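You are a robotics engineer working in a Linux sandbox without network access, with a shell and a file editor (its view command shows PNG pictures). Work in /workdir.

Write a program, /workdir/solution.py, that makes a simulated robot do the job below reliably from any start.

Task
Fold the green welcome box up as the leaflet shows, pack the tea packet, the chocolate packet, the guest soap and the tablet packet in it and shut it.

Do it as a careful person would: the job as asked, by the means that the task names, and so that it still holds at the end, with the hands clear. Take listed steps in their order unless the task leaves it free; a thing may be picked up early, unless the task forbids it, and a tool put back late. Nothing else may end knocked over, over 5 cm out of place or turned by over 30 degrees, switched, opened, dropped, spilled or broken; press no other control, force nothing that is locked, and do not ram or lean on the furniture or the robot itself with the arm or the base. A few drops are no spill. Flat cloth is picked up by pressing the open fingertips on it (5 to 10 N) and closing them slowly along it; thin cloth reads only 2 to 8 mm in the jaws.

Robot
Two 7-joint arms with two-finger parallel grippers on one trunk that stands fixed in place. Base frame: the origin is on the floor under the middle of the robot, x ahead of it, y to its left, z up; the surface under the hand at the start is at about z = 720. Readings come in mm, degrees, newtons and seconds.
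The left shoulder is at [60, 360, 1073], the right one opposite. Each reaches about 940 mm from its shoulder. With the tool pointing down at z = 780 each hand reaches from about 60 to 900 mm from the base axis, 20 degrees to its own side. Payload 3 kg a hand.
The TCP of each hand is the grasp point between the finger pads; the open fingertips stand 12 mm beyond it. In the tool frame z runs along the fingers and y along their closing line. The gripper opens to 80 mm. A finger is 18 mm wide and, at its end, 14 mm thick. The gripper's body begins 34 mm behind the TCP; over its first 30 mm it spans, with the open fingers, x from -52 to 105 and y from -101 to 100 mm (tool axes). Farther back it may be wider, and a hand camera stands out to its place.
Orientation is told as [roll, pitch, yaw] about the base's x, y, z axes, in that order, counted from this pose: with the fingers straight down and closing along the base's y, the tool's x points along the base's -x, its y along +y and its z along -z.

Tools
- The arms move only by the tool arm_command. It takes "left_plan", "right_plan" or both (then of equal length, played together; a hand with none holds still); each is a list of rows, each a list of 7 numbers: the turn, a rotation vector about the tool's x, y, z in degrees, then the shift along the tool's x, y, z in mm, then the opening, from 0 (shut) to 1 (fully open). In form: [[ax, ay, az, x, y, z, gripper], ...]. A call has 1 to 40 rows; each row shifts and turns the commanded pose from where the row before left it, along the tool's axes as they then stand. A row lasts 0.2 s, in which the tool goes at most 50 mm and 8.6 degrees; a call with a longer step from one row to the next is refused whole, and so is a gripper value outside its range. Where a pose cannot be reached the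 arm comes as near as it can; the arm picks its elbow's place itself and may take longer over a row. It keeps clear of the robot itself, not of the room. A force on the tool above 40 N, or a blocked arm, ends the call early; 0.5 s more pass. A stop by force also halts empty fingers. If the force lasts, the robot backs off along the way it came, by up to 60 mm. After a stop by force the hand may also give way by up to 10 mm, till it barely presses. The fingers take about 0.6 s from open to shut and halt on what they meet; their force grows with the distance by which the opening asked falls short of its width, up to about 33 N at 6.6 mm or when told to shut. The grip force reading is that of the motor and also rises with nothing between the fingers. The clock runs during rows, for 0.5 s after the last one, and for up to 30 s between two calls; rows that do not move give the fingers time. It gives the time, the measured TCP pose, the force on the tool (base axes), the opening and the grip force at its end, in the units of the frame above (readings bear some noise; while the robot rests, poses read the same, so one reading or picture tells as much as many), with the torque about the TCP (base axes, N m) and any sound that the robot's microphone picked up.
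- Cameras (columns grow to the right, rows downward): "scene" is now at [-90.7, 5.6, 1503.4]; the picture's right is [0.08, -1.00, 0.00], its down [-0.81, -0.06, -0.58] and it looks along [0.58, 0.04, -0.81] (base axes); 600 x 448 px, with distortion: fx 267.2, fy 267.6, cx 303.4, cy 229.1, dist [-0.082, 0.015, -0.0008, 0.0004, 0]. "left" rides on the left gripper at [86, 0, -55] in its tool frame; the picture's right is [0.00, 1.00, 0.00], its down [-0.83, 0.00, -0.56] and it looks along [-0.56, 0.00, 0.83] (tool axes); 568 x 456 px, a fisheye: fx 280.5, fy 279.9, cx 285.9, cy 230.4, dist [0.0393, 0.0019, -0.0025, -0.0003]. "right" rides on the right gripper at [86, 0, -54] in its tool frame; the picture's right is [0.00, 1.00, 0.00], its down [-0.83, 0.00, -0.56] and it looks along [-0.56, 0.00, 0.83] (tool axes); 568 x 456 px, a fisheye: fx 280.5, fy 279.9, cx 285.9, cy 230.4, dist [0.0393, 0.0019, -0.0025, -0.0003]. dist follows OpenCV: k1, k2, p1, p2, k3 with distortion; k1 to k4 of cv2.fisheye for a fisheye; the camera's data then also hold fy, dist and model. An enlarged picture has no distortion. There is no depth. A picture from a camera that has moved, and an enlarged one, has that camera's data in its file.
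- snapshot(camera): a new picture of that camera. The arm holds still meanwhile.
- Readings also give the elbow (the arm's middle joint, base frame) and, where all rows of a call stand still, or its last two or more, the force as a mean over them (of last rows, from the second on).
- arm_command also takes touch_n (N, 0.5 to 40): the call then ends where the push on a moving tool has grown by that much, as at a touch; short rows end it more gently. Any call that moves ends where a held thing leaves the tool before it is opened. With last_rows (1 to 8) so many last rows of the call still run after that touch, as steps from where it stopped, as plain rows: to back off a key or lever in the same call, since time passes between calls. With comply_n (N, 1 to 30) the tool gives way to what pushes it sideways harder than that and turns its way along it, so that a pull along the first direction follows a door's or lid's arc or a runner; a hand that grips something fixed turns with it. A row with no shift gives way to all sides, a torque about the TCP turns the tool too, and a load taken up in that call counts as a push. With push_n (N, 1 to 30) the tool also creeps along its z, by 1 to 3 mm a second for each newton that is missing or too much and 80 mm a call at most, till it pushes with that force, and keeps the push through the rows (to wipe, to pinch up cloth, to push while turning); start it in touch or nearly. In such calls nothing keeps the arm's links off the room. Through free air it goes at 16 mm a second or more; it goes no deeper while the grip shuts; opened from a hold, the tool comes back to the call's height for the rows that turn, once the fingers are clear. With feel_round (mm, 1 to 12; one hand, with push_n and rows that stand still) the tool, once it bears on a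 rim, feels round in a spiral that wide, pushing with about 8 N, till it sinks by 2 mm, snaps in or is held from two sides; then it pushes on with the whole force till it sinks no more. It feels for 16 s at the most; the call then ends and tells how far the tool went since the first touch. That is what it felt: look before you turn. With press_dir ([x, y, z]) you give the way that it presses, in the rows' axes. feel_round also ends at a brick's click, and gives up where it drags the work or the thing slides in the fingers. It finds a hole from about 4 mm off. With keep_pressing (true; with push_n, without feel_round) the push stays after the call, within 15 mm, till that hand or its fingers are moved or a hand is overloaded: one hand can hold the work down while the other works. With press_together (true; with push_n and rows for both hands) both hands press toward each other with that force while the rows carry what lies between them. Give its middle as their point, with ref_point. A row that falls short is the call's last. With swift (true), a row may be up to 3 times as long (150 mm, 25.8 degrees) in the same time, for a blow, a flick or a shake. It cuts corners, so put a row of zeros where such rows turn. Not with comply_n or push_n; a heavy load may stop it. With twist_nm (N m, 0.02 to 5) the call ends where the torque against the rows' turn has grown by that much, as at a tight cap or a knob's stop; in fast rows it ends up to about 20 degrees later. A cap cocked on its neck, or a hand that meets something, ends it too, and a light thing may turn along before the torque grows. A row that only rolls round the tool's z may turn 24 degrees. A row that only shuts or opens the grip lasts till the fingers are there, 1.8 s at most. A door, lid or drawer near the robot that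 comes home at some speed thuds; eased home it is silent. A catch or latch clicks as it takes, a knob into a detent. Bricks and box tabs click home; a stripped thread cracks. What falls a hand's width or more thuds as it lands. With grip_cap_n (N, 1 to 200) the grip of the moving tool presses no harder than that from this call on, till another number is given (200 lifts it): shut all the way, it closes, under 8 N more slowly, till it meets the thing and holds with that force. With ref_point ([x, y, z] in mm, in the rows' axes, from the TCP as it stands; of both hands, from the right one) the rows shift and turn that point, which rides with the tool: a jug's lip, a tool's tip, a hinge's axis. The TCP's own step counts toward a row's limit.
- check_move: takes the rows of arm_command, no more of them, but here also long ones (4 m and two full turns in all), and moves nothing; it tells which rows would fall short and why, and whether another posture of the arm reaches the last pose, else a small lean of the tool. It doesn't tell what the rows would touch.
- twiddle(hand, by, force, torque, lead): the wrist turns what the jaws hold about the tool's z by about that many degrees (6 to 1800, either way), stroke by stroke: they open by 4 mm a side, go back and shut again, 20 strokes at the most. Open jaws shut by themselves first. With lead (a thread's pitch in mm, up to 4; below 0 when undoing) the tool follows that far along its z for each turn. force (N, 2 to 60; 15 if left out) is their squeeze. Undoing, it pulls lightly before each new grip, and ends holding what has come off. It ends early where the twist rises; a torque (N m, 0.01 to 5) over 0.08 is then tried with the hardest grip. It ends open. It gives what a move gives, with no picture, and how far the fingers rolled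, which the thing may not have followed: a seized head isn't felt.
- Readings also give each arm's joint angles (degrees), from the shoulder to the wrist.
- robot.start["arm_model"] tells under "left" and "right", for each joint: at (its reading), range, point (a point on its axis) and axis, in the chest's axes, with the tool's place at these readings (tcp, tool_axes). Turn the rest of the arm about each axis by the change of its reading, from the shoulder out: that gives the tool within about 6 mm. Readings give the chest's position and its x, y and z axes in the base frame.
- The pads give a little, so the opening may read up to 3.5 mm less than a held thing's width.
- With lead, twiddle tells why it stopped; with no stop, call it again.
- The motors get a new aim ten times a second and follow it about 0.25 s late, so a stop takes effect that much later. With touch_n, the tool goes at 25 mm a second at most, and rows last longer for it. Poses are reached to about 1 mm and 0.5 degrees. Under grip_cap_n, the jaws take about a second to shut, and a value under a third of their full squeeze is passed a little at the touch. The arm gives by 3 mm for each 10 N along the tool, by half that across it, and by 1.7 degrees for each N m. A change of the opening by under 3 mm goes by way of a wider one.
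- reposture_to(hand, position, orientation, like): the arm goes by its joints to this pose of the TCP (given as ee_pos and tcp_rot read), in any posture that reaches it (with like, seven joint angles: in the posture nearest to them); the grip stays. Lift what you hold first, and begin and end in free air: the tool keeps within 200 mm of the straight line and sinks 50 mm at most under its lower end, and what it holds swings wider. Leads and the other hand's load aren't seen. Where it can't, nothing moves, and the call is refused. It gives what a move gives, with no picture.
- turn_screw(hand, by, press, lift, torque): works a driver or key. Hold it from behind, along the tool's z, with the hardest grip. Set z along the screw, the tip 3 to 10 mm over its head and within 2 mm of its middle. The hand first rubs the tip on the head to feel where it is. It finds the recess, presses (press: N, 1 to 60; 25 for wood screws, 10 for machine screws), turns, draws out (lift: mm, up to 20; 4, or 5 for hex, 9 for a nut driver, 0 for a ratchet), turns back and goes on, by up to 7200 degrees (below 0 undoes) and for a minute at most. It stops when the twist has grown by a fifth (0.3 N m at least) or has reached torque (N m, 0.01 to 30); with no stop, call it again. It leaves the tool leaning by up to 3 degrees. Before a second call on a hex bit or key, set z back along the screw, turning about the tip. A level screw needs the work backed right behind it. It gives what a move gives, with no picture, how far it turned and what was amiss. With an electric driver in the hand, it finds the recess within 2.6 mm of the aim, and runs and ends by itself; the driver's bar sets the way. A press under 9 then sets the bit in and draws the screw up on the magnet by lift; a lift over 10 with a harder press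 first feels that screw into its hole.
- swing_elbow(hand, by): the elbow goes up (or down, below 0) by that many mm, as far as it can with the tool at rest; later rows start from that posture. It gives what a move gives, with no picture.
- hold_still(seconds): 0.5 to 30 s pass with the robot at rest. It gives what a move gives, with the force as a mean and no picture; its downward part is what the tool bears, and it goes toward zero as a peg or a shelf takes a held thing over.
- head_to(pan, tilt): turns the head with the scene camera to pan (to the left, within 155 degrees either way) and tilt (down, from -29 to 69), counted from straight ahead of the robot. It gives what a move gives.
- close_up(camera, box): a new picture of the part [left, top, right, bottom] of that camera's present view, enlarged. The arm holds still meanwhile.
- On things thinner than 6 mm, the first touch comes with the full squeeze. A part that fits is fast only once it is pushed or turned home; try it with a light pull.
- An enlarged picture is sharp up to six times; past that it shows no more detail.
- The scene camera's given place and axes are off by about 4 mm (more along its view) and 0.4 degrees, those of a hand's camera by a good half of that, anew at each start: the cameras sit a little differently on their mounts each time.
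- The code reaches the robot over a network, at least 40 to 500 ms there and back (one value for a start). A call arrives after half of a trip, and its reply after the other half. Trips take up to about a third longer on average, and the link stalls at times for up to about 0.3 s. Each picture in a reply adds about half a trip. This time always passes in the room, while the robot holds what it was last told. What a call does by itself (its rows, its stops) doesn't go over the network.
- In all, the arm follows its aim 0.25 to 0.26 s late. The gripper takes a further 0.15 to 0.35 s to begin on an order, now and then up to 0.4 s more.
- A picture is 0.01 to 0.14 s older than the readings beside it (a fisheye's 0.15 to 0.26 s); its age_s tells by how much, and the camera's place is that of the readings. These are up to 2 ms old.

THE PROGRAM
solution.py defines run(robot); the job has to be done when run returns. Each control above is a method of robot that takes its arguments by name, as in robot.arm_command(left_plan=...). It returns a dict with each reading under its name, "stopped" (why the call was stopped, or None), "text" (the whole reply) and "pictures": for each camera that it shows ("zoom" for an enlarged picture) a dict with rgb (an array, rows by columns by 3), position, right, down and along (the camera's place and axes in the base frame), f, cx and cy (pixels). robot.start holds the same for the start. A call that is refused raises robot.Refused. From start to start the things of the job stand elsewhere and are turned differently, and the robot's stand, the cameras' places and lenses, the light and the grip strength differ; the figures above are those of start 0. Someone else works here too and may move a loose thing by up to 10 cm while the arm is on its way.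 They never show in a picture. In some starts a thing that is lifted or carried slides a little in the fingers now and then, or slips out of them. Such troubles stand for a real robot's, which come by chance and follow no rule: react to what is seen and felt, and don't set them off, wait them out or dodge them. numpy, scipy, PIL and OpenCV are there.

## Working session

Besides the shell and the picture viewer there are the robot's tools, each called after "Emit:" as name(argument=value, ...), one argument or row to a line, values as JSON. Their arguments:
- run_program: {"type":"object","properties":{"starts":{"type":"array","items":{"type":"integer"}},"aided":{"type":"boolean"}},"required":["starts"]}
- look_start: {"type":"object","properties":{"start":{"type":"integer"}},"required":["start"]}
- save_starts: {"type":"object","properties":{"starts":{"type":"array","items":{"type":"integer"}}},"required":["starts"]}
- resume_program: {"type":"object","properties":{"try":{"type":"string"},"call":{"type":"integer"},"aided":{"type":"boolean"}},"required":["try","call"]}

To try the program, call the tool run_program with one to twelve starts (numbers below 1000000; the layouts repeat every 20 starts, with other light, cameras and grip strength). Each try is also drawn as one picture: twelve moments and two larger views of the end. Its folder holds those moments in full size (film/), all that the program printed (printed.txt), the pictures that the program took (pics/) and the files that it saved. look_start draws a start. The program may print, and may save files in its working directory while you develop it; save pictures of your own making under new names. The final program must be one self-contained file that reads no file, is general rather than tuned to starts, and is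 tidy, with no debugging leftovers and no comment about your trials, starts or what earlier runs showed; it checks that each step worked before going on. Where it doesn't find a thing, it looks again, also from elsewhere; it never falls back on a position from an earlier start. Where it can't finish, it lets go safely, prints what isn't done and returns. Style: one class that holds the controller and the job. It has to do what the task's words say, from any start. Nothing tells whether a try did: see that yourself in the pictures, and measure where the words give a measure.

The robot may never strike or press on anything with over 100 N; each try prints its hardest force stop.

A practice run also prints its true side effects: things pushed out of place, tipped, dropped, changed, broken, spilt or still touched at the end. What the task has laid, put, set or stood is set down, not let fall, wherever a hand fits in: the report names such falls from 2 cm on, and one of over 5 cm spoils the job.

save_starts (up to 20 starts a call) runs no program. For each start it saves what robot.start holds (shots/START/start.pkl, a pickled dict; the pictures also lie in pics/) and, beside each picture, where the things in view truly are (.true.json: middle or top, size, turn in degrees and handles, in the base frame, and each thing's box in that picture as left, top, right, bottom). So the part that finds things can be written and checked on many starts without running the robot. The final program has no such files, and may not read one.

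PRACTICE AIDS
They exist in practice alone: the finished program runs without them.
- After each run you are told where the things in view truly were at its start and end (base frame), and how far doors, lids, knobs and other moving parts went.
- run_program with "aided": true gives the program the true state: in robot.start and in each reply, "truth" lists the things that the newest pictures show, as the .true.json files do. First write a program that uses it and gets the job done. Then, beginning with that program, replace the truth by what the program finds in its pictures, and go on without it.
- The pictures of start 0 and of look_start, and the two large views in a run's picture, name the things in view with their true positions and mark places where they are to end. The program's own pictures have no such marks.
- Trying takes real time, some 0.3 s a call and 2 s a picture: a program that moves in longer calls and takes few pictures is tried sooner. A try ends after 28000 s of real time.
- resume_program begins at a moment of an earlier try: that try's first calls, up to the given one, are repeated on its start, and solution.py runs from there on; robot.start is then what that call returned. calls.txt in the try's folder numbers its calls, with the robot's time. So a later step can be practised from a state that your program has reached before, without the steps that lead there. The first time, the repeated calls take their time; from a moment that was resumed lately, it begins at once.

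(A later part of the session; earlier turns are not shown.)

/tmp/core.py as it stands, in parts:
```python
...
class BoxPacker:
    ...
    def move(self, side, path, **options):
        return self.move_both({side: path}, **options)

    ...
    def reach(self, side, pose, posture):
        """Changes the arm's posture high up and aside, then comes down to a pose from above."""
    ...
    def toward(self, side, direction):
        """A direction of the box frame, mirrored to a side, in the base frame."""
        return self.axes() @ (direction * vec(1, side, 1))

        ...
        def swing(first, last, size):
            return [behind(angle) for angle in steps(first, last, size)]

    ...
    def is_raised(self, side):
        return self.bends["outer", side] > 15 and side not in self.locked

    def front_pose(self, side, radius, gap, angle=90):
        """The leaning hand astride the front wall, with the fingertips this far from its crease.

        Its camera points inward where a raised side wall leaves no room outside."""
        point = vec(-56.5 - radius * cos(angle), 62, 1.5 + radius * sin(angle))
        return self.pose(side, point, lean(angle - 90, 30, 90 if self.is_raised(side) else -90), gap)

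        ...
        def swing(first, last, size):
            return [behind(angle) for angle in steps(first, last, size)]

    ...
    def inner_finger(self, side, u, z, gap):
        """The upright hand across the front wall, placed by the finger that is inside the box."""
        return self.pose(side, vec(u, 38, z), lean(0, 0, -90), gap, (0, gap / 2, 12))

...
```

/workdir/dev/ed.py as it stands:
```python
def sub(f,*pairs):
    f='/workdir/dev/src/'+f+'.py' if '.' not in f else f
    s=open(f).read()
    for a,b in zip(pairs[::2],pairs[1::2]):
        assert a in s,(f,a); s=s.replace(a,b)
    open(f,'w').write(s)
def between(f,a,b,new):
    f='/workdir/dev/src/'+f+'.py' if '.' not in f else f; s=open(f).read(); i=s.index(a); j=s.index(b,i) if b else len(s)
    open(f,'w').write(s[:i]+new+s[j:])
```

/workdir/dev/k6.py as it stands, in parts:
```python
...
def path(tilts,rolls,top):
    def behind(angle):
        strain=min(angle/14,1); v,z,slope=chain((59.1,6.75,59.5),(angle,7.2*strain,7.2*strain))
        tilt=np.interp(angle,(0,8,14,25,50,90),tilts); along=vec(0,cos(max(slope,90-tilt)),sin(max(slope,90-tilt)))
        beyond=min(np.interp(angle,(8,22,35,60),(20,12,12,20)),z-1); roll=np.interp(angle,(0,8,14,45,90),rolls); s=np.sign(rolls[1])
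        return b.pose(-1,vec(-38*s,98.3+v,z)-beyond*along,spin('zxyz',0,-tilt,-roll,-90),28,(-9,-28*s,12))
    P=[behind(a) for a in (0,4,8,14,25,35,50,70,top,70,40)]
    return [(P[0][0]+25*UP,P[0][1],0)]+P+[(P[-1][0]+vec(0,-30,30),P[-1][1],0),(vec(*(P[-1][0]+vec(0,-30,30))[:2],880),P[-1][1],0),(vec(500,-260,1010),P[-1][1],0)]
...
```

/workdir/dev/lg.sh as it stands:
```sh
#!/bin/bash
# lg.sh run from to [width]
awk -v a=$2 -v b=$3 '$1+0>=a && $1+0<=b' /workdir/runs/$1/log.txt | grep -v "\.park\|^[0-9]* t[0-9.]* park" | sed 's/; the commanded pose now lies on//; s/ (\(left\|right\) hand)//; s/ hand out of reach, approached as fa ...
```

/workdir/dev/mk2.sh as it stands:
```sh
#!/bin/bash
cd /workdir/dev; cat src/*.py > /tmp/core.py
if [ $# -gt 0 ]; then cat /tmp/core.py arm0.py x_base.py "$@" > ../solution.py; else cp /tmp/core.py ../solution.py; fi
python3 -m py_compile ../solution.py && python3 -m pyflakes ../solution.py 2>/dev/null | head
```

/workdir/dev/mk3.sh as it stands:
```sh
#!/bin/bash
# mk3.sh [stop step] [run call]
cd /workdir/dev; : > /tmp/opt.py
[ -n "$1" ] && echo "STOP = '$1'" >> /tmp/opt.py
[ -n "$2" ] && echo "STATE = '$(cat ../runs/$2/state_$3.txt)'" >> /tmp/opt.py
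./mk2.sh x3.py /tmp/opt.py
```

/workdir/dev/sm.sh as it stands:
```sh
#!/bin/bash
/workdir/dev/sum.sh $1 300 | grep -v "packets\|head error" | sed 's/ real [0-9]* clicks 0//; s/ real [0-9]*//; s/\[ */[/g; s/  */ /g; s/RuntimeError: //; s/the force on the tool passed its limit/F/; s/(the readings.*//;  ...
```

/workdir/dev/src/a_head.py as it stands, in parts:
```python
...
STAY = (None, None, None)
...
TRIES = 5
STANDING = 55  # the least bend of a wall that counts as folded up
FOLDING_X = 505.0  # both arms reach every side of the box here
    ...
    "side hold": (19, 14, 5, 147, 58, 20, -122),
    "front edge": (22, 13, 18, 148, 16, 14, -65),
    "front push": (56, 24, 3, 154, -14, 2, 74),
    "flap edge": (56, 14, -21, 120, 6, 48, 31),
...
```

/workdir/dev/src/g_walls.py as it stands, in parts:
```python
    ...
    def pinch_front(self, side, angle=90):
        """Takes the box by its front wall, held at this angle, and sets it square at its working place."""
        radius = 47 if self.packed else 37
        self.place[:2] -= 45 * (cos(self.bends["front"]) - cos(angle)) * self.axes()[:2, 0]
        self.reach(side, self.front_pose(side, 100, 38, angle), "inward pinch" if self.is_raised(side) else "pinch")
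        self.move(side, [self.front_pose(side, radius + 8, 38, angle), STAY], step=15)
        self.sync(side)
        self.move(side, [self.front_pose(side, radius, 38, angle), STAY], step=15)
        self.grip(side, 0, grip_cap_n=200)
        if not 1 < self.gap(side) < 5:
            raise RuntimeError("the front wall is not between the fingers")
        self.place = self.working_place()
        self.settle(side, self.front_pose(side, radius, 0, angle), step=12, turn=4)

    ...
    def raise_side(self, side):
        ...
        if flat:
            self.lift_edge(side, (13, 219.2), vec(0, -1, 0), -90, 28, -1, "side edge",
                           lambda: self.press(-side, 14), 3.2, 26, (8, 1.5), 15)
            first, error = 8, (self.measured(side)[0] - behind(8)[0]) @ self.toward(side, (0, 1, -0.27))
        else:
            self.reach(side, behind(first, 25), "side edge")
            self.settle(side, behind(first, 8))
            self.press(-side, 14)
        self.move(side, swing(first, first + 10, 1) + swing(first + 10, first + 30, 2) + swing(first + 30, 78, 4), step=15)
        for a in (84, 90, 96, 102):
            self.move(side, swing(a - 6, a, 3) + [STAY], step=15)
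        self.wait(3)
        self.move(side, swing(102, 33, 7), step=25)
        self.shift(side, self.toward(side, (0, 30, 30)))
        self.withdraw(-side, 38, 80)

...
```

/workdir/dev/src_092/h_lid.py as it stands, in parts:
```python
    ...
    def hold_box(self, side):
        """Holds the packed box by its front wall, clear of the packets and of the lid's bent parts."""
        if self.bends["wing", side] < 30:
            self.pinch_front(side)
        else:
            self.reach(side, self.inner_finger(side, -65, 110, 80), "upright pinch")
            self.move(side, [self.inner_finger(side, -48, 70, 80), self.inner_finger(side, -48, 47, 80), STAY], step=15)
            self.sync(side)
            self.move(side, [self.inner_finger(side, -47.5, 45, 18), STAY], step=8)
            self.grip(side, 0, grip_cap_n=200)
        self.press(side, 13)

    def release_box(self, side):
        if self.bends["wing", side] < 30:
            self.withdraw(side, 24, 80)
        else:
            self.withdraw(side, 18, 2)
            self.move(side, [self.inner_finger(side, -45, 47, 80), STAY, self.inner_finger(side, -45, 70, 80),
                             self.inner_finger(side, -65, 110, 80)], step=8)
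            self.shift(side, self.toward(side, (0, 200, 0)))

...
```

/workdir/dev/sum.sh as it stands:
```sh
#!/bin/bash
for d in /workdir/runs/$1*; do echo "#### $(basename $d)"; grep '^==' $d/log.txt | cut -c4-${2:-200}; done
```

View /workdir/runs/093_start25/film.png

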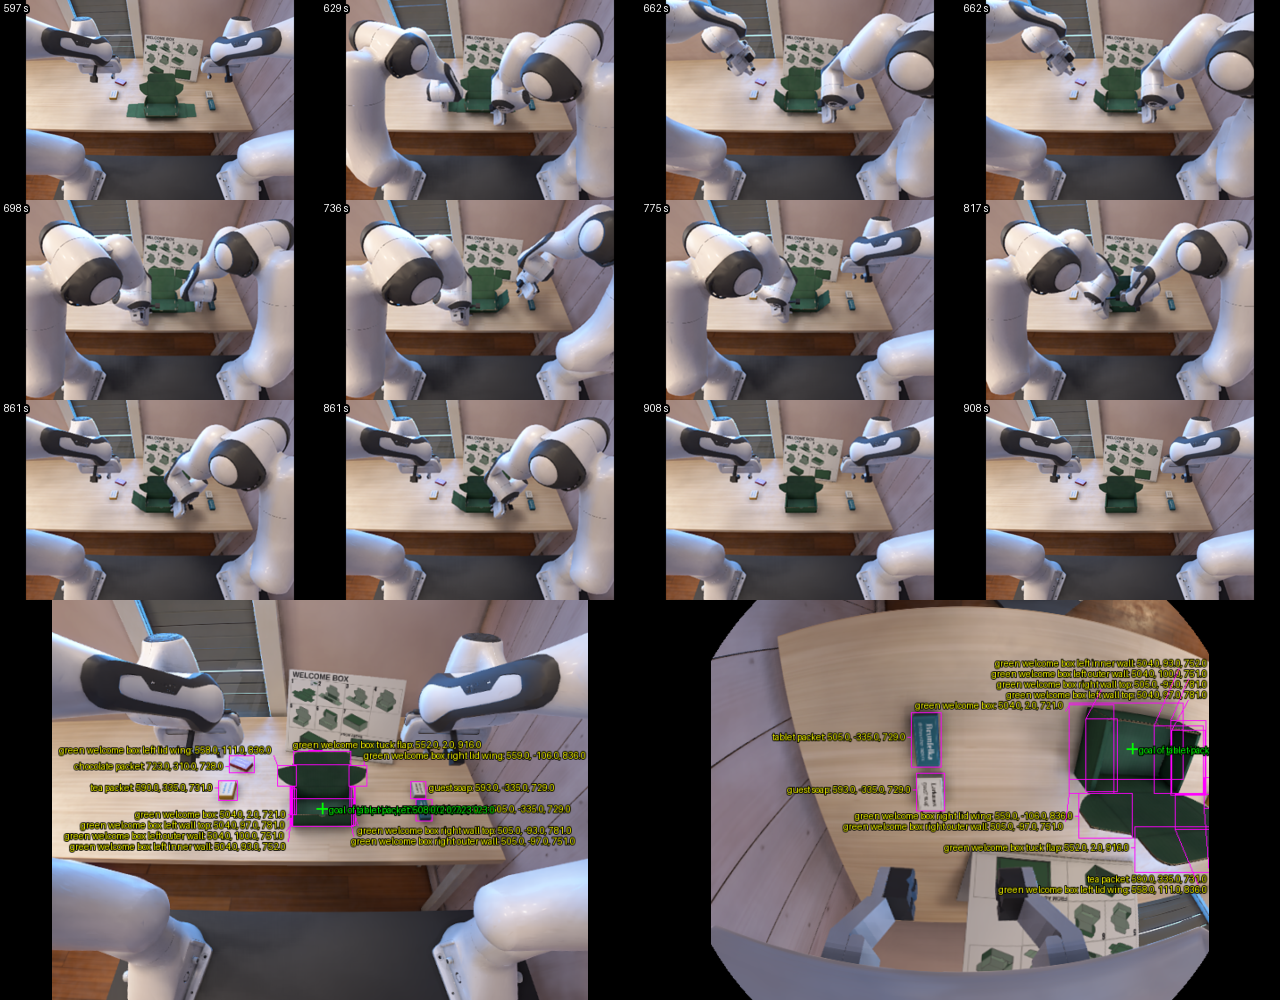

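```bash
cd /workdir/dev; head -2 ../runs/093_start25/calls.txt | cut -c1-150; tail -2 ../runs/093_start25/calls.txt | cut -c1-150; cat > /tmp/e.py <<'E'
import sys; sys.path.insert(0,'/workdir/dev')
from ed import *
sub('g_walls','''swing(first + 30, 78, 4), step=15)
        for a in (84, 90, 96, 102):
            self.move(side, swing(a - 6, a, 3) + [STAY], step=15)
''','''swing(first + 30, 84, 4), step=15)
        self.move(side, swing(84, 101, 2), step=15)
''','swing(102, 33, 7)','swing(101, 40, 7)')
sub('a_head','STANDING = 55','STANDING = 50')
E
python3 /tmp/e.py; ./mk3.sh '' 093_start25 138; cat src/f_packets.py
```

```text
1 1.5 s reposture_to
2 4.0 s reposture_to
370 907.9 s reposture_to
371 908.2 s close_up

    # ---- Handling the packets

    def holds(self, side, name):
        return -5 < self.gap(side) - PACKETS[name][1] < 4

    def finger_room(self, name, opening):
        """Whether fingers opened this much wider than a packet clear the packets beside it."""
        fingers = placed(rectangle(12, PACKETS[name][1] / 2 + opening / 2 + 16), self.packets[name])
        return not any(overlap(fingers, self.footprint(other, place))
                       for other, place in self.packets.items() if other != name)

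    def held_offset(self, side, name):
        """How far the middle of the held packet lies beyond the fingers, by its edges in the hand's camera."""
        length, _, height = PACKETS[name]
        position, axes = self.measured(side)
        picture = self.close_up(HAND[side], (160, 130, 410, 420))
        middle = int(project(picture, position)[0])
        colours = cv2.GaussianBlur(np.log(np.float32(picture["rgb"][:, middle - 40:middle + 40]) + 20), (0, 0), 2)
        edges = np.linalg.norm(np.median(np.gradient(colours, axis=0), axis=1), axis=1)
        edges = np.minimum(maximum_filter1d(edges, 15), 0.03) + 0.002
        offsets = np.arange(-30, 31)
        score = 1
        for end, depth, weight in ((1, 1 + height, 1), (1, 1, 0.5), (-1, 1, 1)):
            points = position + np.outer(end * length / 2 - offsets, axes[:, 0]) + depth * axes[:, 2]
            score *= np.interp(project(picture, points)[:, 1], np.arange(len(edges)), edges) ** weight
        return offsets[np.argmax(np.convolve(score, np.ones(3), "same") * (1 - np.abs(offsets) / 80))]

    def pick(self, name):
        """Grips a packet by the middle of its long sides and returns the hand that holds it."""
        _, width, height = PACKETS[name]
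        for _ in range(6):
            if name not in self.packets:
                self.find_packets()
            if name not in self.packets:
                break
            guess = self.packets.pop(name)
            side = LEFT if guess[1] > 0 else RIGHT
            if abs(self.aim[-side][0][1]) < 200:
                self.park(-side)
            self.sync(side)

            def over(place, tips, gap):
                return self.upright(place, tips, side * (wrap(side * place[2] + 30, 180) - 30), gap)

            self.move(side, [over(guess, 130, 80), STAY], step=49)
            score, place = match_packet(self.close_up(HAND[side], (120, 40, 450, 290)), name, guess, 100)
            if score < SURE_MATCH:
                continue
            self.packets[name] = place
            if np.linalg.norm(place[:2] - guess[:2]) > 30:
                continue
            gap = self.arrival_gap[side] = width + (16 if self.finger_room(name, 16) else 8)
            self.move(side, [over(place, height + 25, gap), over(place, height + 7, gap)])
            self.sync(side)
            if not self.move(side, [over(place, height - 11, gap)], step=5, touch_n=5):
                self.grip(side, 0, grip_cap_n=20)
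                if self.holds(side, name) and abs(self.held_offset(side, name)) < 7:
                    return side
            self.withdraw(side, gap, 90)
        raise RuntimeError(f"could not pick up the {name}")

    def carry(self, side, name, path):
        """Carries the held packet along a path, and gives up if it slips out on the way."""
        self.packets.pop(name, None)
        self.carried = side
        if self.move(side, path, step=30) or not self.holds(side, name):
            raise RuntimeError(f"the {name} slipped out of the fingers")

    def set_down(self, side, name, tips):
        """Lowers the held packet until it stands, with the fingertips about this high, and lets it go."""
        self.sync(side)
        self.shift(side, (TABLE + 12 + tips - 4 - self.aim[side][0][2]) * UP, step=4, touch_n=2.5)
        held, self.carried = self.holds(side, name), None
        self.withdraw(side, PACKETS[name][1] + 7)
        if not held:
            raise RuntimeError(f"the {name} slipped out of the fingers")

    def put_aside(self, name):
        side = self.pick(name)
        spot, height = self.free_spot(name), PACKETS[name][2]
        self.carry(side, name, [(self.aim[side][0] + 30 * UP, None, 0), self.upright(spot, height + 19, 0, 0)])
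        self.set_down(side, name, height - 11)
        self.packets[name] = spot

    def clear_table(self):
        """Puts aside the packets that lie where the box is to be folded."""
        while True:
            self.find_packets()
            crowding = [name for name, place in self.packets.items() if self.in_the_way(name, place)]
            if not crowding:
                return
            while crowding:
                name = max(crowding, key=lambda name: (self.finger_room(name, 16), abs(self.packets[name][1])))
                self.put_aside(name)
                crowding = [other for other in crowding if other != name and other in self.packets]

    def pack(self, name):
        """Sets a packet down in the box, on the hand's own side and on top of what lies there."""
        _, width, height = PACKETS[name]
        side = self.pick(name)
        half = side if len(self.stacks[side]) < 2 else -side
        floor = 3 + sum(PACKETS[below][2] for below in self.stacks[half])
        across = (58 - width / 2) * half * side

        def at(u, v, tips):
            return self.pose(side, vec(u, v, tips), lean(), 0)

        self.carry(side, name, [(self.aim[side][0] + 30 * UP, None, 0), at(-25, 290, height + 19),
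                                at(-25, 200, height + 19), at(-25, 170, height + 66)])
        along = np.clip(-2 - self.held_offset(side, name), -20, 2)
        self.carry(side, name, [at(-20, across, height + 66), at(along, across, height + 66), STAY])
        self.set_down(side, name, floor + height - 11)
        self.stacks[half].append(name)
        self.packed.append(name)
        self.move(side, [self.pose(side, vec(-25, across, 130), lean(), None)])
```

Emit:
resume_program(
  try="093_start25",
  call=371,
  aided=true,
)

```text
start 25: the program ran to its end; ended at 1282 s after 177 calls; force stops 0; side effects: none; picture: runs/094_start25/film.png
truly, at the start (base frame, mm): green welcome box middle [442.0, 71.0, 721.0], turned -75.0 degrees; tea packet middle [597.0, 321.0, 731.0], turned -56.0 degrees; green welcome box inside top [446.0, 72.0, 723.0], turned -75.0 degrees; chocolate packet middle [723.0, 310.0, 728.0], turned 63.0 degrees; guest soap middle [610.0, -280.0, 729.0], turned 101.0 degrees; tablet packet middle [581.0, -175.0, 729.0], turned 103.0 degrees; welcome box leaflet middle [859.0, -75.0, 853.0], turned -101.0 degrees; green welcome box left back ear middle [493.0, 208.0, 721.0], turned to 0.0 degrees (shut 90.0, open 0.0); green welcome box left wall top middle [400.0, 226.0, 721.0], turned to 0.0 degrees (shut 90.0, open 0.0); green welcome box left outer wall middle [409.0, 194.0, 721.0], turned to -0.0 degrees (shut 90.0, open 0.0); green welcome box left inner wall middle [392.0, 257.0, 721.0], turned to 0.0 degrees (shut 90.0, open 0.0); green welcome box left lid wing middle [579.0, 220.0, 721.0], turned to 0.0 degrees (shut 90.0, open 0.0); green welcome box right lid wing middle [636.0, 10.0, 721.0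], turned to 0.0 degrees (shut 90.0, open 0.0); green welcome box right inner wall middle [492.0, -116.0, 721.0], turned to 0.0 degrees (shut 90.0, open 0.0); green welcome box back wall middle [525.0, 93.0, 721.0], turned to -0.0 degrees (shut 90.0, open 0.0); green welcome box right back ear middle [555.0, -23.0, 721.0], turned to 0.0 degrees (shut 90.0, open 0.0)
truly, at the end (base frame, mm): green welcome box middle [510.0, 12.0, 721.0], turned -90.0 degrees; tea packet middle [505.0, 44.0, 734.0], turned 1.0 degrees; green welcome box inside top [514.0, 12.0, 723.0], turned -90.0 degrees; chocolate packet middle [503.0, 47.0, 753.0], turned 180.0 degrees; guest soap middle [508.0, -27.0, 732.0], turned 0.0 degrees; tablet packet middle [509.0, -33.0, 751.0], turned 0.0 degrees; green welcome box left wall top middle [509.0, 107.0, 781.0], turned to 83.2 degrees (shut 90.0, open 0.0); green welcome box right wall top middle [510.0, -83.0, 781.0], turned to 84.8 degrees (shut 90.0, open 0.0); green welcome box left outer wall middle [509.0, 111.0, 751.0], turned to 89.6 degrees (shut 90.0, open 0.0); green welcome box left front ear middle [477.0, 107.0, 750.0], turned to 89.5 degrees (shut 90.0, open 0.0); green welcome box left lid wing middle [511.0, 99.0, 758.0], turned to 88.9 degrees (shut 90.0, open 0.0); green welcome box left inner wall middle [509.0, 103.0, 752.0], turned to 96.0 degrees (shut 90.0, open 0.0); green welcome box left back ear middle [541.0, 107.0, 750.0], turned to 89.5 degrees (shut 90.0, open 0.0); green welcome box right outer wall middle [510.0, -87.0, 751.0], turned to 89.5 degrees (shut 90.0, open 0.0); green welcome box right front ear middle [479.0, -83.0, 750.0], turned to 89.5 degrees (shut 90.0, open 0.0); green welcome box right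 lid wing middle [512.0, -75.0, 758.0], turned to 88.9 degrees (shut 90.0, open 0.0)
truly, parts that move: green welcome box left back ear turns from 90 (shut) to 0 (open) degrees: 0 at the start, 0 to 118.2 on the way, 89.5 at the end; green welcome box left wall top turns from 90 (shut) to 0 (open) degrees: 0 at the start, -0.3 to 99.4 on the way, 83.2 at the end; green welcome box left outer wall turns from 90 (shut) to 0 (open) degrees: -0 at the start, -0 to 100 on the way, 89.6 at the end; green welcome box left inner wall turns from 90 (shut) to 0 (open) degrees: 0 at the start, 0 to 110.3 on the way, 96 at the end; green welcome box left lid wing turns from 90 (shut) to 0 (open) degrees: 0 at the start, -1.4 to 141.2 on the way, 88.9 at the end; green welcome box right lid wing turns from 90 (shut) to 0 (open) degrees: 0 at the start, 0 to 128.9 on the way, 88.9 at the end; green welcome box right inner wall turns from 90 (shut) to 0 (open) degrees: 0 at the start, 0 to 109.9 on the way, 94.5 at the end; green welcome box back wall turns from 90 (shut) to 0 (open) degrees: -0 at the start, -0 to 89.6 on the way, 89.6 at the end
```

```bash
cd /workdir/dev; ./sm.sh 094; grep -n "tuck_flap\|backstop" ../runs/094_start25/log.txt | head -1 | cut -c1-20; ./lg.sh 094_start25 88 177 170 | sed 's/ le\(inwa\|ouwa\|wato\|frea\|baea\):[0-9]*//g; s/ ri\(inwa\|ouwa\|wato\|frea\|baea\):[0-9]*//g; s/ frwa:[0-9]*//; s/ bawa:[0-9]*//' | tail -5
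```

```text
#### 094_start25
 see [505.6 2.2 0.5] err [1.6 0.2 0.5] 
pack the tea packet #1 t0 | see [504.2 2.4 0.6] err [0.2 0.4 0.6] 
pack the chocolate packet #26 t953 | see [505.4 2.4 0.1] err [0.4 0.4 0.1] 
pack the guest soap #42 t985 | see [505.6 2.1 0.5] err [0.6 1.1 0.5] 
pack the tablet packet #58 t1013 | see [505.9 1.8 0.5] err [0.9 -0.2 0.5] 
fold the flap #74 t1040 | see [506.4 1.6 -0.1] err [1.4 0.6 -0.1] flap 43/45
fold the left wing #96 t1086 | see [506.3 11.5 0.4] err [0.3 -0.5 0.4] flap 51/54, Lwing 83/81
fold the right wing #119 t1136 | see [508. 11.6 0.7] err [1. -0.4 -0.3] flap 43/43, Rwing 76/73
lower the lid #142 t1188 | see [510.1 11.7 0.3] err [1.1 -0.3 0.3] lid 41/?, Lwing 88/87, Rwing 87/87
shut the lid #156 t1227 | see [510. 12.1 0.3] err [-0. 0.1 0.3] lid 90/?, flap 130/?
PRINT The box is folded, packed and shut.
END t1282
183:157 t1236.0 tuck
169 wait li:92 riliwi:89 tufl:88 B(510,12,0)
170 t1267.8 tuck_flap l[-78.1 -12.2 122 ] F[0 0 0] g79.9 leliwi:89 li:92 riliwi:89 tufl:88 B(510,12,0)
171 t1269.1 tuck_flap r[81.1 1.9 39.4] F[0 1 0] g79.7 leliwi:89 li:92 riliwi:89 tufl:88 B(510,12,0)
172 t1270.5 tuck_flap r[90.7 0.9 140.2] F[0 1 0] g79.7 li:92 riliwi:89 tufl:88 B(510,12,0)
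177 close_up scene look_at_box.look_at_box
```

View /workdir/runs/094_start25/film.png

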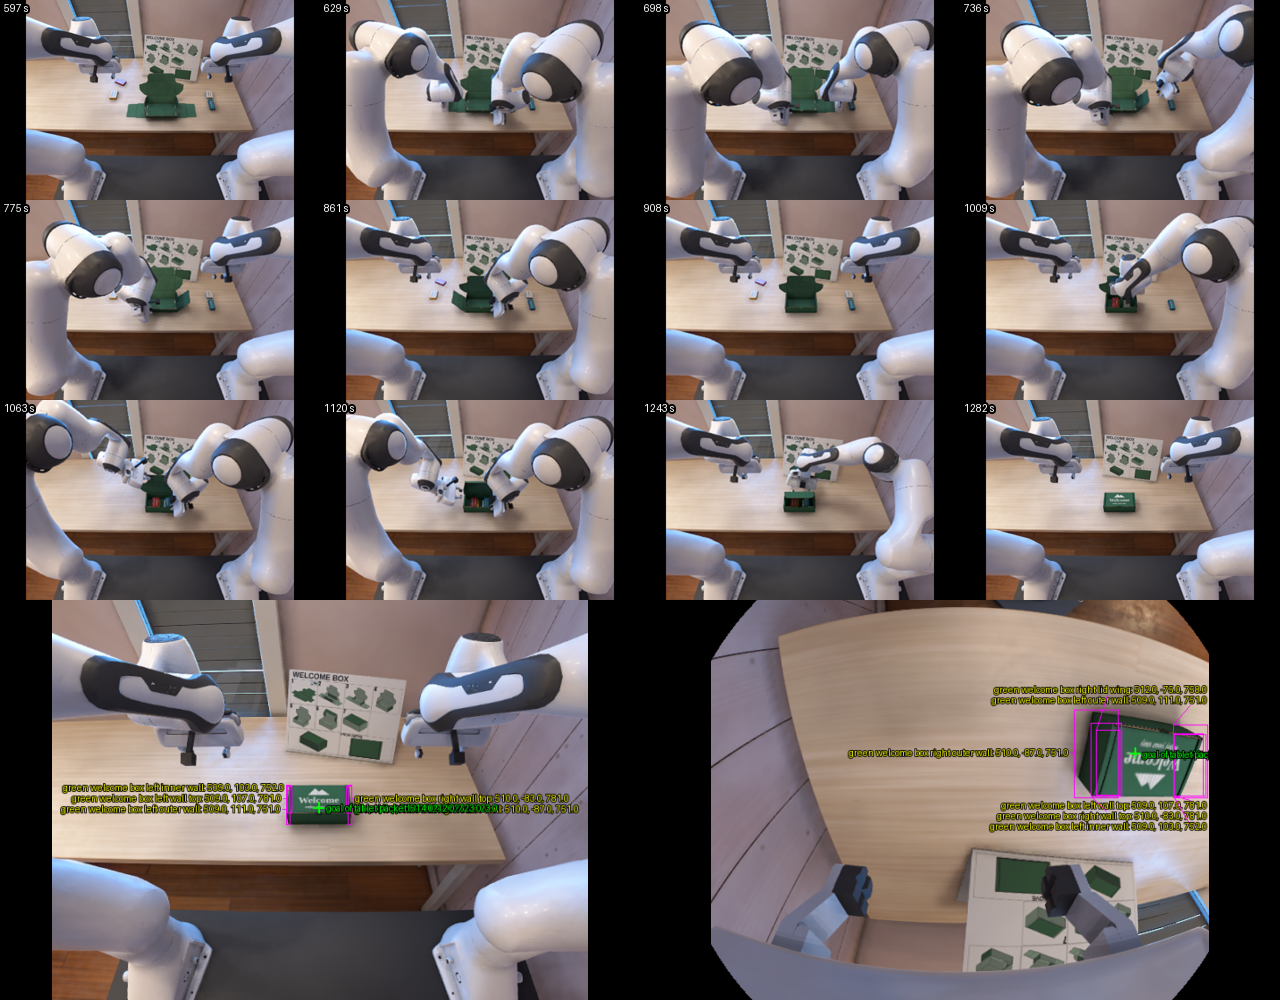

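```bash
cd /workdir/dev; cp -r src src_094; ./lg.sh 094_start25 82 169 400 | sed 's/ le\(inwa\|ouwa\|wato\|frea\|baea\):[0-9]*//g; s/ ri\(inwa\|ouwa\|wato\|frea\|baea\):[0-9]*//g; s/ frwa:[0-9]*//; s/ bawa:[0-9]*//; s/liwi/w/g' | grep -v "reposture\|pinch_front\|close_up\|withdraw\|ease" | cut -c1-150
```

```text
82 press r[-56.3 -61.3 48.4] F[-4 -4 14] g2.7 li:4 B(506,0,0)
84 reach l[49.7 121 219.3] F[0 0 0] g43.3 J[15 13 -5 131 81 63 41] B(506,0,0)
85 t1061.6 fold_flap l[50 63.7 203.2] F[0 0 0] g43.3 li:4 B(506,0,0)
86 t1063.5 fold_flap l[50.4 63.9 203.6] F[1 0 1] g1.9 li:6 tufl:-3 B(506,0,0)
87 t1067.3 fold_flap l[16.6 63.5 167.4] F[-1 2 0] g1.9 li:7 tufl:89 B(507,0,-1)
88 t1070.9 fold_flap l[10.9 119.3 201.1] F[0 1 0] g32.1 tufl:45 B(507,0,-1)
98 reach r[-56.8 -61.1 101 ] F[0 0 0] g37.7 J[51 16 -14 140 82 27 -128] li:6 tufl:54 B(516,15,2)
104 press r[-56.6 -61.6 48.2] F[-3 -3 11] g2.4 li:6 tufl:54 B(505,12,0)
106 reach l[50.8 178.5 128.2] F[-2 1 1] g40.0 J[19 26 -17 128 84 70 29] B(506,12,0)
107 t1110.0 fold_wing l[50.5 128.7 108.9] F[0 1 0] g40.0 B(506,12,0)
108 t1114.0 fold_wing l[-1.9 56.9 107.7] F[0 1 -1] g40.0 lew:141 li:6 B(506,12,0)
109 wait lew:141 li:6 B(507,12,0)
110 t1120.0 fold_wing l[9 118.4 107.2] F[1 0 0] g40.0 lew:81 B(506,12,0)
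111 t1121.2 fold_wing l[8.6 177.6 137.4] F[1 0 0] g40.0 lew:81 B(506,12,0)
121 reach l[-105.9 38.8 108.9] F[0 0 0] g80.0 J[34 12 7 145 -4 24 -45] lew:81 li:4 tufl:54 B(506,12,0)
122 hold_box l[-88.4 38.6 46.2] F[0 -1 0] g80.0 lew:81 B(506,12,0)
123 hold_box l[-55.9 38.1 45.8] F[0 -1 -1] g17.9 lew:81 li:4 B(504,12,1)
124 hold_box l[-56 38.1 45.6] F[0 -1 -1] g2.2 lew:81 li:4 B(507,12,0)
125 press l[-55.6 37.8 45.5] F[-4 4 15] g2.2 lew:81 li:4 B(507,12,0)
127 reach r[51.6 -175.8 129 ] F[0 0 0] g39.5 J[18 26 -14 128 84 69 30] lew:81 B(507,11,0)
128 t1158.0 fold_wing r[50.6 -125.8 108.2] F[0 0 -1] g39.5 B(508,11,0)
129 t1162.0 fold_wing r[0.4 -57.7 108.1] F[0 -3 1] g39.9 li:6 riw:129 B(508,11,1)
130 wait li:6 riw:128 B(508,11,1)
131 t1168.0 fold_wing r[11.1 -118.3 107.5] F[0 0 -1] g39.7 riw:74 B(508,11,1)
132 t1169.9 fold_wing r[11.4 -177.9 137.3] F[0 0 -1] g39.7 lew:81 riw:73 B(508,11,1)
144 reach l[47.8 140.1 152.8] F[0 0 0] g0.0 J[18 17 -8 134 87 54 31] lew:81 li:4 tufl:43 B(507,12,1)
146 reach r[47.2 -141.3 152.7] F[0 0 0] g0.1 J[21 19 -8 132 88 54 32] lew:81 riw:73 B(507,12,1)
147 t1202.7 lower_lid l[47.6 108.9 146.3] F[1 1 1] g0.0 r[46.4 -109.4 145.5] F[0 0 0] g0.1 lew:81 li:4 riw:73 tufl:43 B(507,12,1)
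148 t1204.9 lower_lid l[48.6 92.9 145.3] F[0 7 0] g0.0 r[48 -92.7 145.9] F[0 -9 2] g0.1 lew:102 li:4 riw:97 tufl:43 B(508,12,1)
149 t1209.3 lower_lid l[-23.5 92 81.4] F[0 7 0] g0.0 r[-23.6 -92 81.6] F[0 -7 2] g0.1 lew:106 riw:100 B(509,12,0)
150 wait lew:106 riw:100 B(509,12,0)
151 t1215.5 lower_lid l[-19.9 134.8 93.5] F[0 0 0] g0.0 r[-20.7 -134.5 93.3] F[0 1 0] g0.1 lew:87 riw:87 B(509,12,0)
158 reach r[91.9 -0.3 125.9] F[0 -1 0] g79.7 J[-5 58 45 79 -11 75 -149] lew:87 li:40 riw:87 tufl:43 B(509,12,0)
159 t1241.0 tuck_flap r[73.1 -0.7 40.4] F[0 0 -1] g79.7 lew:87 li:40 riw:87 B(509,12,0)
160 t1243.1 tuck_flap r[66.1 1.7 39.5] F[0 0 0] g79.7 lew:87 li:40 riw:87 B(509,12,0)
162 reach l[-47 -13.3 209 ] F[0 0 0] g79.4 J[75 6 -30 142 44 12 20] lew:87 li:40 riw:87 tufl:43 B(509,12,0)
163 t1249.0 tuck_flap l[-46.5 -12.3 168.9] F[0 -1 0] g79.4 lew:87 li:40 riw:87 tufl:52 B(509,12,0)
164 t1251.8 tuck_flap l[-57.3 -12.3 123.1] F[-2 0 2] g79.4 lew:88 li:55 riw:88 tufl:76 B(510,12,0)
165 t1253.6 tuck_flap l[-47.9 -11.9 107.3] F[-3 0 3] g79.4 lew:88 li:58 riw:88 tufl:100 B(510,12,0)
166 t1255.2 tuck_flap l[-44.7 -12.7 103.7] F[-6 0 3] g79.8 lew:88 li:58 riw:88 tufl:106 B(511,11,0)
167 t1257.0 tuck_flap l[-47.3 -12.2 84.4] F[-5 -1 3] g79.9 lew:88 li:70 riw:88 tufl:106 B(512,11,0)
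168 t1261.0 tuck_flap l[-67.7 -11.3 44.1] F[-1 2 4] g79.8 li:91 riw:89 tufl:88 B(510,12,0)
169 wait li:92 riw:89 tufl:88 B(510,12,0)
```

```bash
cd /workdir/dev; cat > /tmp/e.py <<'E'
import sys; sys.path.insert(0,'/workdir/dev')
from ed import *
sub('g_walls','''        self.reach(side, self.front_pose(side, 100, 38, angle), "inward pinch" if self.is_raised(side) else "pinch")
        self.move(side, [self.front_pose(side, radius + 8, 38, angle), STAY], step=15)
''','''        position, axes, gap = self.front_pose(side, 100, 38, angle)
        outside = self.toward(side, (0, 50 if self.packed else 0, 0))  # round the flap
        self.reach(side, (position + outside, axes, gap), "inward pinch" if self.is_raised(side) else "pinch")
        self.move(side, [self.front_pose(side, radius + 12, 38, angle), STAY], step=15)
''')
sub('h_lid','''            self.reach(side, self.inner_finger(side, -65, 110, 80), "upright pinch")
            self.move(side, [self.inner_finger(side, -48, 70, 80), self.inner_finger(side, -48, 47, 80), STAY], step=15)
''','''            self.reach(side, self.inner_finger(side, -75, 90, 80), "upright pinch")
            self.move(side, [self.inner_finger(side, u, z, 80) for u, z in ((-70, 68), (-48, 66), (-48, 47))] + [STAY],
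                      step=15)
''','''            self.move(side, [self.inner_finger(side, -45, 47, 80), STAY, self.inner_finger(side, -45, 70, 80),
                             self.inner_finger(side, -65, 110, 80)], step=8)
''','''            self.move(side, [self.inner_finger(side, u, z, 80)
                             for u, z in ((-45, 47), (-45, 47), (-46, 67), (-72, 69), (-75, 90))], step=8)
''')
sub('a_head','(22, 13, 18, 148, 16, 14, -65),\n    "lid push"','(36, 12, 7, 144, -3, 24, -44),\n    "lid push"')
E
python3 /tmp/e.py; ./mk3.sh
```

```text
(no output)
```

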